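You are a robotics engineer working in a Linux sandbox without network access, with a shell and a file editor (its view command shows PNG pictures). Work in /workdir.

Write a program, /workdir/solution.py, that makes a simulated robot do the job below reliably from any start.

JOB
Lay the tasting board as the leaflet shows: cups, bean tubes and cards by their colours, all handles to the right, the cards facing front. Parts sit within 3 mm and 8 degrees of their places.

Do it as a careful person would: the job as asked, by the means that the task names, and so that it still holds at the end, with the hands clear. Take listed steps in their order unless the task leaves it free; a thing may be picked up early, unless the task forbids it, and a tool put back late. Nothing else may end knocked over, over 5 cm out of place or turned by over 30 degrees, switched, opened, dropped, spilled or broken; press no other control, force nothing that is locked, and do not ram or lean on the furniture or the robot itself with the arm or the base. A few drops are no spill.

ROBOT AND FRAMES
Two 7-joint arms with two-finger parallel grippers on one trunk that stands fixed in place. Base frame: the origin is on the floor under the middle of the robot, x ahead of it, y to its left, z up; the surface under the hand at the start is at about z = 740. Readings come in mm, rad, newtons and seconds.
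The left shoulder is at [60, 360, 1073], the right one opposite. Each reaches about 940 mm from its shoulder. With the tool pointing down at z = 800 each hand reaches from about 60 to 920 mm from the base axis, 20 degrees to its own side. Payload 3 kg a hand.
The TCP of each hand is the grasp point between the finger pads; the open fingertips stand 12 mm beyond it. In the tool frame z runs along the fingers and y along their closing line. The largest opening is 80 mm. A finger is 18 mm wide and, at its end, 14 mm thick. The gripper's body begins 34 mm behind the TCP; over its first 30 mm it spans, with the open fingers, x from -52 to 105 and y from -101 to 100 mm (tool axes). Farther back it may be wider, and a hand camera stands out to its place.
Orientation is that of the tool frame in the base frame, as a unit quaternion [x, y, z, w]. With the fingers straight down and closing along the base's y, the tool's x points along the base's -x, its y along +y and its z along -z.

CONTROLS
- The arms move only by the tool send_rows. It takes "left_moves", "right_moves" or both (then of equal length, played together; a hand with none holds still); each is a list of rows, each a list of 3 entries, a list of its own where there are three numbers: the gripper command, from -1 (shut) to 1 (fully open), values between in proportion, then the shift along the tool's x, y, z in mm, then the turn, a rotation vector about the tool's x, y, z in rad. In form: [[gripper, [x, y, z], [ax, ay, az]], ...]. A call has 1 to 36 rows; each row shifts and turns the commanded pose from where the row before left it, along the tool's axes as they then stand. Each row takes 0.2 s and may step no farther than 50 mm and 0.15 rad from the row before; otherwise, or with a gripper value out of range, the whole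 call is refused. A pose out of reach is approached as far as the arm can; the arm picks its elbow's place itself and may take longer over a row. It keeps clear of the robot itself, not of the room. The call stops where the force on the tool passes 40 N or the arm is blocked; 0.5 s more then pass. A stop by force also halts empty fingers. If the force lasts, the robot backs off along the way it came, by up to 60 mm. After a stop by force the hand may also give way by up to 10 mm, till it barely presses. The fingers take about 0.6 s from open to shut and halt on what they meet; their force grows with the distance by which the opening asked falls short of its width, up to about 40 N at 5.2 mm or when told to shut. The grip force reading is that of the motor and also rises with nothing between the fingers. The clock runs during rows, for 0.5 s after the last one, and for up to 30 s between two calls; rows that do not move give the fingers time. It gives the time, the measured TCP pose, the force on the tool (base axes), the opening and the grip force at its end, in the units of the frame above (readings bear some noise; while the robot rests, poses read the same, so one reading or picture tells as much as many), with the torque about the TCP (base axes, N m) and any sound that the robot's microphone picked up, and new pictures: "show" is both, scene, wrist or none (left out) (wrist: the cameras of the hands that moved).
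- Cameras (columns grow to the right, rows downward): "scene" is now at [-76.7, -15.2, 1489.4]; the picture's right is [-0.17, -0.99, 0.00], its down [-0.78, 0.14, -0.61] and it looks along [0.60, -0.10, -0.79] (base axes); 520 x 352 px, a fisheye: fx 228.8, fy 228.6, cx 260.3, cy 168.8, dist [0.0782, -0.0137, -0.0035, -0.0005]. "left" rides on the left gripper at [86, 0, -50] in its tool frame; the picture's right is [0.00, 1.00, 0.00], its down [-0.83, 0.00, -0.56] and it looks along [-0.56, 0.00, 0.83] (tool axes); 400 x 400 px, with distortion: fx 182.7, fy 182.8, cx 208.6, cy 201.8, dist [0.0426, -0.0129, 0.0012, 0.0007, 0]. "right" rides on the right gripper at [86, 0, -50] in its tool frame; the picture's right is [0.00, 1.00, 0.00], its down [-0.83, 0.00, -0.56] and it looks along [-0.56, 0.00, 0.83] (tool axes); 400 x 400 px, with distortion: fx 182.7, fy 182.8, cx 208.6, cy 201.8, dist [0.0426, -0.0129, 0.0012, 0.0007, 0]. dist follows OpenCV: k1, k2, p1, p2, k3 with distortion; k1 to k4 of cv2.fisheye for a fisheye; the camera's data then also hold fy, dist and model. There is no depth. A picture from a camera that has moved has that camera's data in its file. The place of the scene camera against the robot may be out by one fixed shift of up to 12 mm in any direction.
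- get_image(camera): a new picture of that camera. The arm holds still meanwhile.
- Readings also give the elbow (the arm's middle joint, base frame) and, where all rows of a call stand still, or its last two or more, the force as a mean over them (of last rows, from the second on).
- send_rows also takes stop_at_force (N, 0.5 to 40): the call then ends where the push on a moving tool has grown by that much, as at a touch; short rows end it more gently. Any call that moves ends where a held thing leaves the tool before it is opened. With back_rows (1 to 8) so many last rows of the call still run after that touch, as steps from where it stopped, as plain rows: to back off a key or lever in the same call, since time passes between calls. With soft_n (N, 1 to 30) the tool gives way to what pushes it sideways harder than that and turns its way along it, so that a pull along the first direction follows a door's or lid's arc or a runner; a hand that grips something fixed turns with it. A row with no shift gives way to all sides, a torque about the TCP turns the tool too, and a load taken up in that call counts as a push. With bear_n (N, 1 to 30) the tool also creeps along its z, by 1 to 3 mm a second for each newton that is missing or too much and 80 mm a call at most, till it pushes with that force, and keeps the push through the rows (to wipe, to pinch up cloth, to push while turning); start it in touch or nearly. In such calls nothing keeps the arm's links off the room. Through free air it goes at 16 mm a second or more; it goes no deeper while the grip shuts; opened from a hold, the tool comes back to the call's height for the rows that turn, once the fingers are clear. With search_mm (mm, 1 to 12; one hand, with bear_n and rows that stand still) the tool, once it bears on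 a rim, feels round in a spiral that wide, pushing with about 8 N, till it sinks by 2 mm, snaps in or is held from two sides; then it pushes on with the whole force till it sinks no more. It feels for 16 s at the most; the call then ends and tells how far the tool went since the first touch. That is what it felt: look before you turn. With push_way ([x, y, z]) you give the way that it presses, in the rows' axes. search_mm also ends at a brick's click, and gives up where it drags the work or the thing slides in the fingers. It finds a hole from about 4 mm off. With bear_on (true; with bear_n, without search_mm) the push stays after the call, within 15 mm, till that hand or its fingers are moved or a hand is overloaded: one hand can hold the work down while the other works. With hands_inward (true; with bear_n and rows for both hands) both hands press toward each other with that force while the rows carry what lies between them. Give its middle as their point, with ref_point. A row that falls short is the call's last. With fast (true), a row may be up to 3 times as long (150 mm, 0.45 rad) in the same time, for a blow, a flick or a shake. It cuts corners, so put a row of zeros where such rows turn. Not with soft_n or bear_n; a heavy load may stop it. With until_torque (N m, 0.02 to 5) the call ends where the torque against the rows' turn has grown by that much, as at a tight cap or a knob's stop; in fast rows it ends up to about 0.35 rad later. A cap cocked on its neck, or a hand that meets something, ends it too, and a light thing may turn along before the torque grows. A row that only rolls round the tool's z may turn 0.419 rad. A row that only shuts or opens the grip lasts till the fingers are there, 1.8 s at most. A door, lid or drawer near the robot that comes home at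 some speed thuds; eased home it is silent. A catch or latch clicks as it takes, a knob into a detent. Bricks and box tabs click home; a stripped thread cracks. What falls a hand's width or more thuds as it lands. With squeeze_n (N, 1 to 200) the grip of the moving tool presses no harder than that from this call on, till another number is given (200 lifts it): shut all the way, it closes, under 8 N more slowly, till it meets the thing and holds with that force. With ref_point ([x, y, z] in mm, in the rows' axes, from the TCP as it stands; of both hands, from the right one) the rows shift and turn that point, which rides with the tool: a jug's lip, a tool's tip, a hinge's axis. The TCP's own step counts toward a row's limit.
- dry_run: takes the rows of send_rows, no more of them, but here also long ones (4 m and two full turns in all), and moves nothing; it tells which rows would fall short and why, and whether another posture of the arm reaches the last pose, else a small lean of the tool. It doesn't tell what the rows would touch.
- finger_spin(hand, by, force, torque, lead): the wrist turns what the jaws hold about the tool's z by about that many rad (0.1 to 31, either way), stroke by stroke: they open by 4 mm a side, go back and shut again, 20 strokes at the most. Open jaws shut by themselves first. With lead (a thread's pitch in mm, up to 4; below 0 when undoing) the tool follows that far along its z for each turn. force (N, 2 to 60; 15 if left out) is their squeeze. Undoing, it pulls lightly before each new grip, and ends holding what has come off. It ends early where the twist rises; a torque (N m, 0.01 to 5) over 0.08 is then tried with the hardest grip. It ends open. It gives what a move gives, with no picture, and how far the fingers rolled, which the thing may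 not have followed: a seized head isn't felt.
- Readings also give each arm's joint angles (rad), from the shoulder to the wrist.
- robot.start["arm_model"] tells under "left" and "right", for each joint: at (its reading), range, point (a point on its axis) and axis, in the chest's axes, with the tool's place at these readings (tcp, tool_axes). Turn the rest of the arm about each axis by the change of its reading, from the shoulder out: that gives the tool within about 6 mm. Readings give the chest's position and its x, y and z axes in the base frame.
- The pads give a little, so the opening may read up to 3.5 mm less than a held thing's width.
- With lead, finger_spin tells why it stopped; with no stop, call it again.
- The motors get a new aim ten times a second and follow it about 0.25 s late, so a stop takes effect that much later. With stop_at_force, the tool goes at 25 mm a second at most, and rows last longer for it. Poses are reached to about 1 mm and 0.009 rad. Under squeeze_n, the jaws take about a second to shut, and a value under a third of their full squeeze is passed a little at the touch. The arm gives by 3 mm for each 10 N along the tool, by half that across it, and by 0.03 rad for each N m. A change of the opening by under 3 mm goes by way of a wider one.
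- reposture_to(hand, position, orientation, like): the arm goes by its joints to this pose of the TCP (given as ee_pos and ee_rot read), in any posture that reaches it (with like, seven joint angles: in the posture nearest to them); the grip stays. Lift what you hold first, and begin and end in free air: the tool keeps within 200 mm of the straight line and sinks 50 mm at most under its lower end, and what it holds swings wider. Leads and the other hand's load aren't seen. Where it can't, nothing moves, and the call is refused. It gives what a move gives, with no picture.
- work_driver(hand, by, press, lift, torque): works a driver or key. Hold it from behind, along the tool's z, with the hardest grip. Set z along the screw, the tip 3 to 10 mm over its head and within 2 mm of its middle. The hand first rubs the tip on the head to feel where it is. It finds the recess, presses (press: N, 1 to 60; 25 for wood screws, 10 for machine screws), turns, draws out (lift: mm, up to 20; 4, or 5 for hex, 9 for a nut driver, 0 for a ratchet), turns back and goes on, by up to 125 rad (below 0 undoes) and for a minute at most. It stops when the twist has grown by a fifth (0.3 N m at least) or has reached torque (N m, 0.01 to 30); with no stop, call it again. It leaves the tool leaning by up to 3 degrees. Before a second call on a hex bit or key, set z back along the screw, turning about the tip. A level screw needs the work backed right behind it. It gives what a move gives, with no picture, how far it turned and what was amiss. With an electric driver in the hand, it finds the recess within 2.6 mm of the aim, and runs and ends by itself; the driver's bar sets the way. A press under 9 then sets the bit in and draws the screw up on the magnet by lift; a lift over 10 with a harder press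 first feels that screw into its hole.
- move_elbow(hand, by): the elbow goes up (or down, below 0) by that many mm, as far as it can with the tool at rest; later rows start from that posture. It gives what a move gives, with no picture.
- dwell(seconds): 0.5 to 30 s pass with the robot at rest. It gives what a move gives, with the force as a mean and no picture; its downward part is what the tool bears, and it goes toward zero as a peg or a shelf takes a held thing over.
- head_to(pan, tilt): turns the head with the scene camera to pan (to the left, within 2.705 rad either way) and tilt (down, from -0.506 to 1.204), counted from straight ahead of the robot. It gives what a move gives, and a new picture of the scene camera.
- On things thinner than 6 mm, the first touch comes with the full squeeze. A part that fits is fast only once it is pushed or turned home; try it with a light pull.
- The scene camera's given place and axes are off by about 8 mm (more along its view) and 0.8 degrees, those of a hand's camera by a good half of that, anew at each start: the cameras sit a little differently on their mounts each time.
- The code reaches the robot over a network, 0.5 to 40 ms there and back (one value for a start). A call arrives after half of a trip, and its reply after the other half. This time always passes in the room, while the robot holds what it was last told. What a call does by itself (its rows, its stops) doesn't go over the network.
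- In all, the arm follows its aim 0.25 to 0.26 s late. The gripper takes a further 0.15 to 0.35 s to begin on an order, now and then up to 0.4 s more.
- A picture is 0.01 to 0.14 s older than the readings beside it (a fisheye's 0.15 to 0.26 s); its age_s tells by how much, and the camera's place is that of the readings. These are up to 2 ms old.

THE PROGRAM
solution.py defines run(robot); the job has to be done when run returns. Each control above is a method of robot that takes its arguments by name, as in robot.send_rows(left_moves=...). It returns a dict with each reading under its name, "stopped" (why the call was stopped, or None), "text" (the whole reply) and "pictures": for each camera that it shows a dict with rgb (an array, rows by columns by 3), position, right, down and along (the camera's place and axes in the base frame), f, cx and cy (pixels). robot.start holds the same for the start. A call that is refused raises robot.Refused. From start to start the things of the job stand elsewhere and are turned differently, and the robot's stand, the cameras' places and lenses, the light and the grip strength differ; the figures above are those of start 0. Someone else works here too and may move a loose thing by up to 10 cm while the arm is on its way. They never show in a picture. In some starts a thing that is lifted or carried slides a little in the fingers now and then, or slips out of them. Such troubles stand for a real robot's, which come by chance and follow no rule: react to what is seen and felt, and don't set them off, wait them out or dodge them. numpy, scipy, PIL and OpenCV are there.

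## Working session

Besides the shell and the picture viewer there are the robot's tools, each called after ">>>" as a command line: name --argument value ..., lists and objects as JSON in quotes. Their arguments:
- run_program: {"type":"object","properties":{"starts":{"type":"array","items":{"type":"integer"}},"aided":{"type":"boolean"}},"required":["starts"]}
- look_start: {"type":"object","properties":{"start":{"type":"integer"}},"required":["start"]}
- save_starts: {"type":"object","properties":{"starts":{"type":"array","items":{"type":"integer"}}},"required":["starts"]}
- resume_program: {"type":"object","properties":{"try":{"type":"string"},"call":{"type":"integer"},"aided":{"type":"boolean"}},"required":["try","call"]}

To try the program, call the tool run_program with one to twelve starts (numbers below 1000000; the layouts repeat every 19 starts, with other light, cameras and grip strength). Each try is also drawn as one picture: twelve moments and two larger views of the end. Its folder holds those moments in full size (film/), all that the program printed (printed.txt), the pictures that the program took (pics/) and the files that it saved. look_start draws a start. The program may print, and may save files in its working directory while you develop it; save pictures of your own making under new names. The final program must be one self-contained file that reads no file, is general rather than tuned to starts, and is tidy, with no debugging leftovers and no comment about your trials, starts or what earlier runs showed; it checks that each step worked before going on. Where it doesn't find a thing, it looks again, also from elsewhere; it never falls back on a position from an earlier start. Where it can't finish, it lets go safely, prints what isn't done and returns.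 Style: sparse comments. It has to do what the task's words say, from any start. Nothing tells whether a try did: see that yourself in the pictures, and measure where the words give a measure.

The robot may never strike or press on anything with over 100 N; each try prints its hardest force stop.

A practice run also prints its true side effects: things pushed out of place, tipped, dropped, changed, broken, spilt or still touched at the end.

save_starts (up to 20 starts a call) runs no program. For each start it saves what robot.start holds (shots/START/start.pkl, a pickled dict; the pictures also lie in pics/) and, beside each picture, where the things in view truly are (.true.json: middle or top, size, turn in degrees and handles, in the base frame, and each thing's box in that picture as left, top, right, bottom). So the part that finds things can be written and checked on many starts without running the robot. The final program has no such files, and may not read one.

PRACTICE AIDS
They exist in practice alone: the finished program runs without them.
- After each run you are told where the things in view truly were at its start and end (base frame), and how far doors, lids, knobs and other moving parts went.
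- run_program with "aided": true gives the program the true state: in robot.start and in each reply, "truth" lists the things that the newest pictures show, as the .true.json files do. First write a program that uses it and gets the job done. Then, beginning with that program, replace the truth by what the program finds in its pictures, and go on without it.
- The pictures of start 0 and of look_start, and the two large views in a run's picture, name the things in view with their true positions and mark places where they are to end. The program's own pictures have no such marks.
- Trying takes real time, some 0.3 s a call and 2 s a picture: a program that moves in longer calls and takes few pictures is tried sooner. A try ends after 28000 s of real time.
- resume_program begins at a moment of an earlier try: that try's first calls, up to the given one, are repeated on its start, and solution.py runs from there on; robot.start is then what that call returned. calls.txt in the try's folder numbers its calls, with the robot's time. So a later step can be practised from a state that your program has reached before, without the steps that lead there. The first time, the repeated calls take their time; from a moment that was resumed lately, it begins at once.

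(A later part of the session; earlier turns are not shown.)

```bash
cd /workdir; wc -l src/*; ls; cat mk.sh; cat src/a_head* src/b_things*
```

```text
  122 src/a_head.py
  111 src/b_things.py
  188 src/c_arm.py
  208 src/d_view.py
  229 src/e_find.py
  222 src/f_scene.py
  251 src/g_plan.py
  375 src/h_job.py
 1706 total
clean.py
close.pkl
dev.py
ev.py
exp
inst.pkl
inst_s.pkl
lm.py
mk.sh
mont.py
o1.txt
o2.txt
old
pics
plot.py
pre.py
prev
runs
shots
solution.py
sp.pkl
src
start0
stops.txt
sub.py
t_b.py
t_c.py
t_f.py
t_f2.py
t_g.py
t_h.py
t_inst.py
t_inst2.py
t_l.py
t_l2.py
t_m.py
t_o.py
t_o2.py
t_p.py
t_q.py
t_q2.py
t_s.py
t_s2.py
t_sp.py
t_u.py
t_u2.py
t_u3.py
t_u4.py
t_u5.py
trace.txt
v
#!/bin/bash
# mk.sh [extra files]: builds solution.py (and clean.py for the offline tools)
cd /workdir && cat src/*.py > clean.py && cat src/*.py "$@" > solution.py && python -c "import solution" && wc -l solution.py
"""Lays the tasting board in the leaflet's order: cards, tubes, glasses, sugar dish, cups, spoons.

Lengths are in mm, angles in degrees, poses are 4 x 4 matrices in the base frame.
The board's frame lies in the middle of its top, x to its right and y to its back.
"""
import itertools
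from dataclasses import dataclass
from functools import cached_property

import cv2
import numpy as np
from scipy import ndimage
from scipy.optimize import least_squares
from scipy.spatial import cKDTree
from scipy.spatial.transform import Rotation


class Trouble(Exception):
    """A step did not work."""


class EmptyHand(Trouble):
    """The fingers closed on nothing, or lost what they held."""


class SeatMissed(Trouble):
    """The board may no longer be where it was."""


# ---------------------------------------------------------------- geometry

def norm(v):
    return np.linalg.norm(v, axis=-1)


def unit(v):
    return v / np.maximum(norm(v), 1e-9)[..., None]


def wrap(angle):
    return (angle + 180) % 360 - 180


def shift(x=0.0, y=0.0, z=0.0):
    v = np.stack(np.broadcast_arrays(x, y, z), -1)
    T = np.tile(np.eye(4), v.shape[:-1] + (1, 1))
    T[..., :3, 3] = v
    return T


def turn(x=0.0, y=0.0, z=0.0):
    v = np.stack(np.broadcast_arrays(x, y, z), -1)
    T = np.tile(np.eye(4), v.shape[:-1] + (1, 1))
    T[..., :3, :3] = Rotation.from_rotvec(v.reshape(-1, 3), degrees=True).as_matrix().reshape(v.shape + (3,))
    return T


def inv(T):
    return np.linalg.inv(T)


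def apply(T, points):
    return points @ np.swapaxes(T[..., :3, :3], -1, -2) + T[..., None, :3, 3]


def rotvec(T):
    return Rotation.from_matrix(T[..., :3, :3]).as_rotvec(degrees=True)


def heading(T):
    return np.degrees(np.arctan2(T[..., 1, 0] - T[..., 0, 1], T[..., 0, 0] + T[..., 1, 1]))


def lean(T):
    return np.degrees(np.arccos(np.clip(T[..., 2, 2], -1, 1)))


def gap(A, B):
    return norm(A[..., :3, 3] - B[..., :3, 3])


def blend(A, B, share):
    step = inv(A) @ B
    return A @ shift(*share * step[:3, 3]) @ turn(*share * rotvec(step))


def grid(*axes):
    return np.stack(np.meshgrid(*axes, indexing="ij"), -1).reshape(-1, len(axes)).astype(float)


def spaced(lo, hi, step):
    return np.linspace(lo, hi, int(np.ceil(abs(hi - lo) / step)) + 1)


def ring(radius, z, count):
    a = (np.arange(count) + 0.5) * 2 * np.pi / count
    return np.c_[radius * np.cos(a), radius * np.sin(a), np.full(count, float(z))]


def maximise(value, spread, stages, count=160, prior=0.004):
    """Cross-entropy search, drawn towards zero by the prior; value(x, stage) rates many rows of parameters at once."""
    random = np.random.default_rng(0)
    size = len(spread)
    mean, cov = np.zeros(size), np.eye(size)
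    for stage in stages:
        x = random.multivariate_normal(mean, cov + 1e-5 * np.eye(size), count, method="cholesky")
        x[0] = mean
        x *= np.greater(spread, 0)
        best = x[np.argsort(prior * (x * x).sum(1) - value(x * spread, stage))[:count // 10]]
        mean = np.average(best, 0, np.arange(len(best), 0, -1.0) ** 2)
        cov = 0.1 * cov + 0.9 * np.cov(best.T)
    return mean * spread


DOWN = turn(y=180)


def tool_pose(position, yaw=0.0, pitch=0.0):
    """Fingers down; a positive pitch points them away from the camera's side."""
    return shift(*position) @ turn(z=yaw) @ DOWN @ turn(y=-pitch)


# ---------------------------------------------------------------- the board and its parts

TABLE_ABOUT = 740.0
BOARD_HALF = np.array([200.0, 105.0])
BOARD_THICK = 24.0
MAT_THICK = 8.0
REST_THICK = 16.0
COLUMNS = {"red": -136.0, "green": -28.0, "blue": 80.0}
ORDER = ("card", "tube", "glass", "dish", "cup", "spoon")
COLOURED = ("card", "tube", "cup")
SPINS_FREELY = ("tube", "glass", "dish")

# A part's frame lies at its foot with z up; x runs along a card or towards a handle, and a card faces -y.
SEATS = {"card": (0, 82, -14), "tube": (28, 30, -18), "glass": (-22, 30, -10),
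         "dish": (84, -38, -10), "cup": (-6, -38, -10), "spoon": (0, -87, -2.5)}
HEIGHT = {"card": 62, "tube": 86, "glass": 72, "dish": 42, "cup": 52, "spoon": 5.5}
PROFILE = {"tube": ((0, 86), (11, 11)), "glass": ((0, 72), (19.5, 23.2)),
           "dish": ((0, 42), (21.5, 25)), "cup": ((0, 15, 32, 52), (17, 22, 25.5, 27.5))}
CUP_HANDLE = grid([30, 35, 40, 45], [-3.5, 3.5], spaced(24, 48, 6))
BOWL = np.concatenate([ring(r, 0, round(50 * r)) for r in spaced(0.1, 0.8, 0.1)]) * [13.5, 9, 0] - [33, 0, 0]
TURNED_OVER = shift(z=6) @ turn(x=180)      # a spoon, about its length


def radius(kind, z):
    return np.interp(z, *PROFILE[kind])


def surface(kind):
    if kind == "card":
        return grid(spaced(-30, 30, 6), [-1, 1], spaced(0, 62, 7))
    if kind == "spoon":
        return np.r_[grid(spaced(-20, 46, 6), [-3, 3], [1, 4]), ring(1, 6, 12) * [13, 8.5, 1] - [33, 0, 0], [[-33, 0, 0]]]
    top = HEIGHT[kind]
    rings = [ring(radius(kind, z), z, int(radius(kind, z) * 0.9)) for z in spaced(0, top, 10)]
    rings += [ring(radius(kind, top) / 2, z, 6) for z in (0, top)]
    return np.concatenate(rings + [CUP_HANDLE] * (kind == "cup"))


SURFACE = {kind: surface(kind) for kind in ORDER}
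HOLDERS = {"card": grid(spaced(-31, 31, 6), [-8, 0, 8], [10]), "tube": np.r_[ring(15, 18, 16), ring(15, 9, 16)],
           "spoon": grid([-36, -28, 32, 40], [-12, 0, 12], [0])}


def middle(kind):
    return shift(z=HEIGHT[kind] / 2)


def lowest(kind, pose):
    return apply(pose, SURFACE[kind])[:, 2].min()


def resting(kind, attitude):
    """The part's pose in that attitude, on a level surface and with its middle over the origin."""
    T = attitude @ inv(middle(kind))
    return shift(z=-lowest(kind, T)) @ T


def fallen(kind):
    if kind == "card":
        return [resting(kind, turn(x=side)) for side in (-90, 90)]
    if kind == "spoon":
        return [TURNED_OVER]
    taper = np.degrees(np.arctan2(radius(kind, HEIGHT[kind]) - radius(kind, 0), HEIGHT[kind]))
    return [resting(kind, turn(y=90 - taper) @ turn(z=spin)) for spin in ((-62, 62) if kind == "cup" else (0,))]


FALLEN = {kind: fallen(kind) for kind in ORDER}


def is_face_down(kind, pose):
    return kind == "spoon" and pose[2, 2] < 0


def levelled(kind, pose):
    """The pose turned about the part's middle into the nearest attitude in which it can rest."""
    up = pose[2, :3]
    ups = np.array([T[2, :3] for T in [np.eye(4)] + FALLEN[kind]])
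    if kind in SPINS_FREELY:
        ups = np.c_[np.outer(norm(ups[:, :2]), unit(up[:2])), ups[:, 2]]
    wanted = ups[(ups @ up).argmax()]
    angle = np.degrees(np.arccos(min(wanted @ up, 1)))
    return pose @ middle(kind) @ turn(*unit(np.cross(wanted, up)) * angle) @ inv(middle(kind))


@dataclass(eq=False)
class Part:
    kind: str
    colour: str = None
    pose: np.ndarray = None     # None while it is not known where the part is

    def __str__(self):
        return f"{self.colour} {self.kind}" if self.colour else self.kind

    @property
    def paint(self):
        return "pale" if self.kind == "spoon" else self.colour

    def points(self):
        return apply(self.pose, SURFACE[self.kind])

    def centre(self):
        return (self.pose @ middle(self.kind))[:3, 3]


def deviation(kind, pose, wanted):
    """Distance and angle between two poses of a part; a card is taken at its slot, in which it may lean."""
    point = shift(z=7) if kind == "card" else middle(kind)
    error = inv(wanted @ point) @ pose @ point
    return norm(error[:3, 3]), lean(error) if kind in SPINS_FREELY else norm(rotvec(error))
```

```bash
cd /workdir; cat src/c_arm* src/d_view*
```

```text
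# ---------------------------------------------------------------- arms

SIDE = {"left": 1, "right": -1}
CAMERA_AT = np.array([86.0, 0.0, -50.0])
CAMERA_AXIS = np.array([-0.5623, 0.0, 0.8269])
FULL_OPENING = 80.0

# Palm, rear box, camera, its stalk and the wrist, as boxes in the tool frame.
HAND_BOXES = np.array([[[-20, -102, -112], [20, 102, -35]], [[-53, -18, -86], [-20, 18, -46]],
                       [[74, -16, -86], [112, 16, -48]], [[20, -6, -100], [74, 6, -68]],
                       [[-70, -92, -165], [48, 48, -108]], [[-65, -65, -290], [65, 65, -165]]], float)


def box_skin(lo, hi, step):
    points = grid(*(spaced(a, b, step) for a, b in zip(lo, hi)))
    return points[((points == lo) | (points == hi)).any(1)]


HAND_SKIN = np.concatenate([box_skin(*box, step) for box, step in zip(HAND_BOXES, (21, 21, 21, 32, 45, 65))])


def finger_skin(opening):
    half = opening / 2
    return np.concatenate([grid([-9, 9], [s * half, s * (half + thick)], [z])
                           for s in (-1, 1) for z, thick in ((12, 14.5), (-5, 20), (-23, 26))])


def box_distance(offset, half):
    return norm(np.maximum(np.abs(offset) - half, 0))


def clearance(tool, points, opening):
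    """Least distance to the points from the hand's body, and from its fingers."""
    q = (points - tool[:3, 3]) @ tool[:3, :3]
    q = q[(np.abs(q[:, 0] - 22) < 115) & (np.abs(q[:, 1]) < 125) & (q[:, 2] < 35)]
    body = box_distance(q[:, None] - HAND_BOXES.mean(1), np.ptp(HAND_BOXES, axis=1) / 2)
    half = np.c_[np.full(len(q), 9.5), np.interp(q[:, 2], [-23, 12], [13, 7.3]), np.full(len(q), 23.5)]
    fingers = box_distance(np.c_[q[:, 0], np.abs(q[:, 1]) - opening / 2 - half[:, 1], q[:, 2] + 11.5], half)
    return body.min(initial=23), fingers.min(initial=23)


def wound(p):
    """Tool poses from rows of position, yaw and tilt."""
    x, y, z, yaw, roll, pitch = np.moveaxis(p, -1, 0)
    return shift(x, y, z) @ turn(z=yaw) @ DOWN @ turn(roll, pitch)


def paced(line, step):
    """Tool poses along a line of unwound poses, one a row, with a soft start and end."""
    legs = np.diff(line, axis=0)
    rows = np.r_[0, np.cumsum(np.maximum(norm(legs[:, :3]) / step, (np.abs(legs[:, 3]) + norm(legs[:, 4:])) / 8))]
    for count in itertools.count(1):
        speeds = np.minimum(np.minimum(np.arange(count), np.arange(count)[::-1]) + 1, 3) / 3
        if speeds.sum() >= rows[-1]:
            at = np.cumsum(speeds) / speeds.sum() * rows[-1]
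            return list(wound(np.stack([np.interp(at, rows, column) for column in line.T], 1)))


class Arm:
    def __init__(self, robot, name):
        self.robot, self.name, self.side = robot, name, SIDE[name]
        self.shoulder = np.add(robot.start["chest position"], robot.start["arm_model"][name]["point"][0])
        self.home = tool_pose((340, 400 * self.side, TABLE_ABOUT + 590))
        self.reply = robot.start
        self.aim = self.pose()
        self.opening = FULL_OPENING
        self.load = None            # the part in the fingers
        self.held = None            # its pose in the tool frame
        self.gravity = None         # the way down in the tool frame when it was taken
        self.mount = np.eye(4)      # the camera's true pose in the frame of its given one
        self.white = None           # the camera's colour cast

    def pose(self):
        T = shift(*self.reply[self.name + "_ee_pos"])
        T[:3, :3] = Rotation.from_quat(self.reply[self.name + "_ee_rot"]).as_matrix()
        return T

    def width(self):
        return self.reply[self.name + "_width"]

    def flange(self, tools):
        return tools[..., :3, 3] - 207 * tools[..., :3, 2] - self.shoulder

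    def easiest_yaw(self, tools):
        flange = self.flange(tools)
        return np.degrees(np.arctan2(flange[..., 1], flange[..., 0])) - 45 * self.side

    def twist(self, tools):
        return wrap(heading(tools @ DOWN) - self.easiest_yaw(tools))

    def strain(self, tools):
        """A cost for each tool pose: 0 in easy reach, infinite where the arm cannot get."""
        flange, z = self.flange(tools), tools[..., :3, 2]
        reach = np.hypot(norm(np.cross(flange, z)) - 88, (flange * z).sum(-1))
        outward = (unit(flange[..., :2]) * z[..., :2]).sum(-1)
        excess = np.maximum([(reach - 665) / 42, (360 - norm(flange)) / 55, (outward - 0.6) / 0.22], 0)
        cost = (excess ** 2).sum(0) + np.maximum(np.abs(self.twist(tools)) / 35 - 3.4, 0) ** 2
        return np.where((excess > 1).any(0), np.inf, cost)

    def unwound(self, start, end):
        """Two poses as rows of position, yaw and tilt, with the yaw counted the way the wrist can turn."""
        ends = np.array([start, end])
        yaw = self.easiest_yaw(ends) + self.twist(ends)
        if abs(wrap(yaw[1] - yaw[0])) < 25:
            yaw[1] = yaw[0] + wrap(yaw[1] - yaw[0])
        return np.c_[ends[:, :3, 3], yaw, rotvec(inv(turn(z=yaw) @ DOWN) @ ends)[:, :2]]

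    def rows(self, poses):
        """Rows through the poses, rounded as the robot rounds them, and the aim that they end at."""
        grip = float(np.clip(self.opening / 40 - 1, -1, 1))
        aim, rows = self.aim, []
        for pose in poses:
            step = inv(aim) @ pose
            move, spin = step[:3, 3].round(1), np.radians(rotvec(step)).round(3)
            rows.append([grip, move.tolist(), spin.tolist()])
            aim = aim @ shift(*move) @ turn(*np.degrees(spin))
        return {self.name + "_moves": rows}, aim

    def can_reach(self, *tools):
        """Asks the robot whether the hand could go through these poses from where it is."""
        lines = (self.unwound(a, b) for a, b in zip((self.aim,) + tools, tools))
        poses = [T for line in lines for T in wound(np.linspace(*line, 4)[1:])]
        try:
            return "would fall short" not in self.robot.dry_run(**self.rows(poses)[0])["text"]
        except self.robot.Refused:
            return False

    def follow(self, poses, **options):
        """Runs through the poses, one a row; returns why it was stopped, if it was."""
        for first in range(0, len(poses), 36):
            rows, aim = self.rows(poses[first:first + 36])
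            self.reply = self.robot.send_rows(**rows, **options)
            why = self.reply["stopped"] or ("out of reach" if "out of reach" in self.reply["text"] else None)
            self.aim = self.pose() if why else aim
            if why:
                return why
        return None

    def run(self, poses):
        why = self.follow(poses + poses[-1:])
        if why:
            raise Trouble(f"the {self.name} arm stopped: {why}")

    def move(self, goal, step=44.0):
        self.run(paced(self.unwound(self.aim, goal), step))

    def raise_elbow(self):
        """The elbow creeps outward in long reaches, where it could meet a wall."""
        across = unit(np.cross([0, 0, 1], self.flange(self.aim)))
        if abs((self.reply[self.name + "_elbow"] - self.shoulder) @ across) > 70:
            self.reply = self.robot.move_elbow(hand=self.name, by=200)

    def set_fingers(self, opening):
        self.opening = opening
        for _ in range(3):
            if not self.follow([self.aim] * 3):
                return

    def settle(self, target, tolerance=0.5, **options):
        """Trims the aim sideways until the measured place is the target's."""
        for _ in range(4):
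            error = target[:2, 3] - self.pose()[:2, 3]
            if norm(error) < tolerance:
                return
            self.follow([shift(*np.clip(0.7 * error, -3, 3)) @ self.aim], **options)

    def feel_down(self, height, force=4.0, step=4.0):
        """Lowers the hand to that height or till it touches, slowly at the end; returns why it was stopped, if it was."""
        way = max(self.pose()[2, 3] - height, 0.1)
        quick = max(way - 5, 0)
        drops = np.r_[spaced(0, quick, step)[1:], spaced(quick, way, 1.3)[1:]]
        return self.follow(list(shift(z=-drops) @ self.aim), stop_at_force=force)

    def viewpoint(self, target, height, yaw=0.0, pitch=-20.0):
        """A tool pose in reach whose camera looks at the target from that height."""
        T = tool_pose((0, 0, 0), yaw, pitch)
        axis = T[:3, :3] @ CAMERA_AXIS
        T[:3, 3] = target + axis * height / axis[2] - T[:3, :3] @ CAMERA_AT
        for _ in range(60):
            if self.strain(T) < 0.5:
                break
            T[:2, 3] += 12 * unit(self.shoulder[:2] + (450, 0) - T[:2, 3])
        return T

    def look(self):
        return View(self.robot.get_image(camera=self.name)["pictures"][self.name], self)


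# ---------------------------------------------------------------- pictures

def blur(image, sigma):
    return cv2.GaussianBlur(image, (0, 0), sigma)


def disc(radius):
    return cv2.getStructuringElement(cv2.MORPH_ELLIPSE, (2 * round(radius) + 1,) * 2)


def sample(image, uv, method=cv2.INTER_LINEAR):
    count = uv.size // 2
    flat = np.zeros((count // 1024 + 1, 1024, 2), np.float32)
    flat.reshape(-1, 2)[:count] = uv.reshape(-1, 2)
    values = cv2.remap(image, flat, None, method, borderMode=cv2.BORDER_REPLICATE)
    return values.reshape(-1, *image.shape[2:])[:count].reshape(uv.shape[:-1] + image.shape[2:])


def chroma(rgb):
    """Redness and blueness, whatever the brightness."""
    ln = np.log(rgb + 4)
    return ln[..., ::2] - ln[..., 1:2]


class View:
    """A hand camera's picture; it follows the arm's current estimate of the camera's mount."""

    def __init__(self, picture, arm):
        self.arm, self.tool, self.width = arm, arm.pose(), arm.width()
        self.rgb = picture["rgb"].astype(np.float32)
        self.given = shift(*picture["position"])
        self.given[:3, :3] = np.stack([picture["right"], picture["down"], picture["along"]], 1)
        self.optics = [float(v) for v in (picture["f"], picture["fy"], picture["cx"] - 0.5, picture["cy"] - 0.5,
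                                          *picture["dist"][:4])]
        self.mask_fingers()

    @property
    def camera(self):
        return self.given @ self.arm.mount

    def lens(self, x, y, z):
        fx, fy, cx, cy, k1, k2, p1, p2 = self.optics
        z = np.maximum(z, 0.01)
        x, y = x / z, y / z
        r2 = np.minimum(x * x + y * y, 3)
        gain = 1 + r2 * (k1 + k2 * r2) + 2 * p1 * np.clip(y, -2, 2) + 2 * p2 * np.clip(x, -2, 2)
        return np.stack([(x * gain + p2 * r2) * fx + cx, (y * gain + p1 * r2) * fy + cy], -1)

    def project(self, points):
        camera = self.camera
        return self.lens(*np.moveaxis((points - camera[:3, 3]) @ camera[:3, :3], -1, 0))

    def mask_fingers(self):
        inner = self.width / 2
        solids = [grid([-20, 20], [-100, 100], [-34])]
        for side in (-1, 1):
            solids.append(grid([-9.5, 9.5], [side * (inner - 1), side * (inner + 15)], [-7, 12]))
            solids.append(np.r_[grid([-10, 10], [side * (inner + 6), side * (inner + 16)], [-4]),
                                grid([-11, 11], [side * (inner + 8), side * (inner + 27)], [-20, -36])])
        hand = np.zeros(self.rgb.shape[:2], np.uint8)
        for solid in solids:
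            cv2.fillConvexPoly(hand, cv2.convexHull(self.project(apply(self.tool, solid)).round().astype(np.int32)), 1)
        hand = cv2.dilate(hand, disc(12 if self.arm.white is None else 2))
        self.free = np.pad(1 - hand[3:-3, 3:-3], 3)

    def sees(self, uv):
        return sample(self.free, uv, cv2.INTER_NEAREST) > 0

    @cached_property
    def ridges(self):
        """Edges as doubled-angle vectors of even strength, sharp and in two degrees of blur."""
        ln = np.log(self.rgb + 12)
        layers = np.dstack([blur(ln.mean(2), 0.8), blur(ln[..., ::2] - ln[..., 1:2], 1.1)])
        gx, gy = cv2.Scharr(layers, -1, 1, 0), cv2.Scharr(layers, -1, 0, 1)
        field = np.dstack([(gx * gx - gy * gy).sum(2), 2 * (gx * gy).sum(2)])
        energy = norm(field)
        field *= (self.free / (blur(cv2.dilate(energy, np.ones((5, 5))), 1) + 9 * np.percentile(energy, 25)))[..., None]
        field -= blur(field, 4)
        return field * 1.4, blur(field, 1.0) * 2.0, blur(field, 1.8) * 3.2

    @cached_property
    def paint(self):
        a, b = np.moveaxis(chroma(blur(self.rgb, 0.6)) - self.arm.white, -1, 0).astype(np.float32)
        excess = {"red": np.minimum(a - 0.15, a + 1.5 * b - 0.08), "green": np.minimum(-a - 0.04, -b - 0.3 * a - 0.02),
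                  "blue": np.minimum(b, 0.5 * b - a) - 0.09, "brown": 2 * np.minimum(-b - 0.6 * a - 0.08, a - 0.1),
                  "pale": 2.5 * (0.2 - np.maximum(np.abs(a), np.abs(b)))}
        return {colour: np.clip(value / 0.2, 0, 1) for colour, value in excess.items()}

    def near_paint(self, colour):
        return np.minimum(8 * blur(self.paint[colour], 8), 1)

    def glints(self):
        light = np.log(blur(self.rgb.min(2), 1.1) + 12)
        xx, yy, xy = (cv2.Sobel(light, -1, *order) for order in ((2, 0), (0, 2), (1, 1)))
        return blur(cv2.dilate(np.maximum(-(xx + yy) / 2 - np.hypot((xx - yy) / 2, xy), 0), disc(3)), 1.5)

    def brightest(self):
        light = blur(self.rgb.mean(2), 1.5)
        return (light > 0.72 * np.percentile(light, 85)).astype(np.float32)


def overlay(views, layer, points):
    """The mean of a layer over the views that see each point, and how many do."""
    total = count = 0
    for view in views:
        uv = view.project(points)
        seen = view.sees(uv)
        total, count = total + (sample(layer(view), uv) * seen if seen.any() else 0.0 * seen), count + seen
    return total / np.maximum(count, 1), count


def agreement(views, points):
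    """How alike the views show the bright spots among these points."""
    lights = [sample(view.rgb, uv).mean(1) ** 2 for view in views for uv in [view.project(points)] if view.sees(uv).all()]
    return norm(sum((unit(light - light.mean()) for light in lights), np.zeros(len(points)))) / max(len(lights), 1)


# ---------------------------------------------------------------- the board's pose and the cameras' mounts

CELL = 4.0
FLOOR_PLAN = grid(np.arange(0, 1200, CELL), np.arange(-1000, 1000, CELL), [0]).reshape(300, 500, 3)


def cells(points):
    """Indices into a map of the floor plan."""
    return tuple(np.clip((points[..., k] - FLOOR_PLAN[0, 0, k]) / CELL + 0.5, 0, FLOOR_PLAN.shape[k] - 1).astype(int) for k in (0, 1))


def board_edges():
    """Rows of point, outward normal and the colour contrast that falls across the edge."""
    contrast = {"red": (1, -0.5, -0.5), "green": (-1, 1, 0), "blue": (-1, 0, 1)}
    rows = []
    for s in (-1, 1):
        for colour, x in COLUMNS.items():
            rows += [(x + t, -68 + 4 * s, 0.3, 0, s, 0, *contrast[colour]) for t in spaced(-42, 42, 8)]
            rows += [(x + 46 * s, -68 + t, 0.3, s, 0, 0, *contrast[colour]) for t in (-1.2, 0, 1.2)]
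            rows += [(x + t, 82 + 8.3 * s, 0.3, 0, s, 0, 0.2, 0.6, -0.8) for t in spaced(-26, 26, 9)]
            rows += [(x + 31.3 * s, 82 + t, 0.3, s, 0, 0, 0.2, 0.6, -0.8) for t in (-5.5, 5.5)]
        rows += [(t, 105 * s, 0, 0, s, 0, -0.33, -0.33, -0.33) for t in spaced(-190, 190, 10)]
        rows += [(200 * s, t, 0, s, 0, 0, -0.33, -0.33, -0.33) for t in spaced(-95, 95, 10)]
    return np.array(rows, float)


BOARD_EDGES = board_edges()


def guess_board(views, height):
    """The reddest rectangle of the board's size, but for a half turn, and how much it stands out."""
    redness, count = overlay(views, lambda v: np.clip(chroma(v.rgb)[..., 0] - np.median(chroma(v.rgb)[..., 0]), -0.3, 0.3),
                             FLOOR_PLAN + (0, 0, height))
    window = grid(*[np.arange(-64, 65) * CELL] * 2, [0]).reshape(129, 129, 3)
    best = 0, None
    for yaw in range(0, 180, 3):
        outside = (np.abs(apply(turn(z=-yaw), window)[..., :2]) - BOARD_HALF).max(-1)
        inner, rim = (outside < 0) & (outside > -50), (outside >= 0) & (outside < 28)
        response = cv2.filter2D(redness, -1, inner / inner.sum() - rim / rim.sum())
        if response.max() > best[0]:
            best = response.max(), shift(*FLOOR_PLAN.reshape(-1, 3)[response.argmax(), :2], height) @ turn(z=yaw)
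    return best[::-1]


def match_board(view, board, reach):
    points, normals = apply(board, BOARD_EDGES[:, :3]), BOARD_EDGES[:, 3:6] @ board[:3, :3].T
    uv = view.project(points)
    along = unit(view.project(points + np.cross([0, 0, 0.5], normals)) - uv)
    across = along[:, ::-1] * [1, -1]
    across *= np.sign(((view.project(points + normals / 2) - uv) * across).sum(1, keepdims=True))
    s = np.arange(-reach - 2, reach + 2.01, 0.25)
    line = uv[:, None] + across[:, None] * s[:, None]
    profile = sum(sample(view.rgb, line + along[:, None] * k, cv2.INTER_CUBIC) for k in (-0.7, 0, 0.7)) / 3
    fall = -4 * ndimage.gaussian_filter1d((profile * BOARD_EDGES[:, None, 6:]).sum(-1), 3, axis=1, order=1)
    best = fall[:, 8:-8].argmax(1) + 8
    left, peak, right = (fall[np.arange(len(best)), best + k] for k in (-1, 0, 1))
    offset = s[best] + 0.125 * np.clip((left - right) / (left - 2 * peak + right - 1e-9), -1, 1)
    is_outline = BOARD_EDGES[:, 2] == 0
    usable = view.sees(uv) & (~is_outline | (((view.camera[:3, 3] - points) * normals).sum(1) < -5))
    found = usable & (peak > 3) & (peak >= np.maximum(left, right))
    return found, (uv + across * offset[:, None])[found], across[found], usable.sum()


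def fit_board(views, board, arms=(), reaches=(10, 7, 5, 3, 2)):
    """Refines the board's pose, and the mounts of the given arms; also returns the share of edges that fit."""
    for reach in reaches:
        matches = [match_board(view, board, reach) for view in views]
        mounts = [arm.mount for arm in arms]

        def place(x):
            for arm, mount, change in zip(arms, mounts, x[4:].reshape(-1, 6)):
                arm.mount = mount @ shift(*change[:3]) @ turn(*change[3:])
            return board @ shift(x[0], x[1], x[3] if arms else 0) @ turn(z=x[2])

        def residuals(x):
            points = apply(place(x), BOARD_EDGES[:, :3])
            errors = [((view.project(points[found]) - at) * across).sum(1)
                      for view, (found, at, across, _) in zip(views, matches)]
            return np.concatenate(errors + [0.02 * x])

        fit = least_squares(residuals, np.zeros(4 + 6 * len(arms)), loss="cauchy", f_scale=max(reach / 5, 0.5), max_nfev=25)
        board = place(fit.x)
    return board, (np.abs(fit.fun[:-len(fit.x)]) < 0.8).sum() / max(sum(m[3] for m in matches), 30)


def colour_cast(views, board):
    wood = apply(board, grid(spaced(-180, 180, 6), [-8, -4, 0, 60], [0]))
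    colours = [sample(view.rgb, uv)[view.sees(uv)] for view in views for uv in [view.project(wood)]]
    return np.median(chroma(np.concatenate(colours)), 0) - (0.30, -0.16)
```

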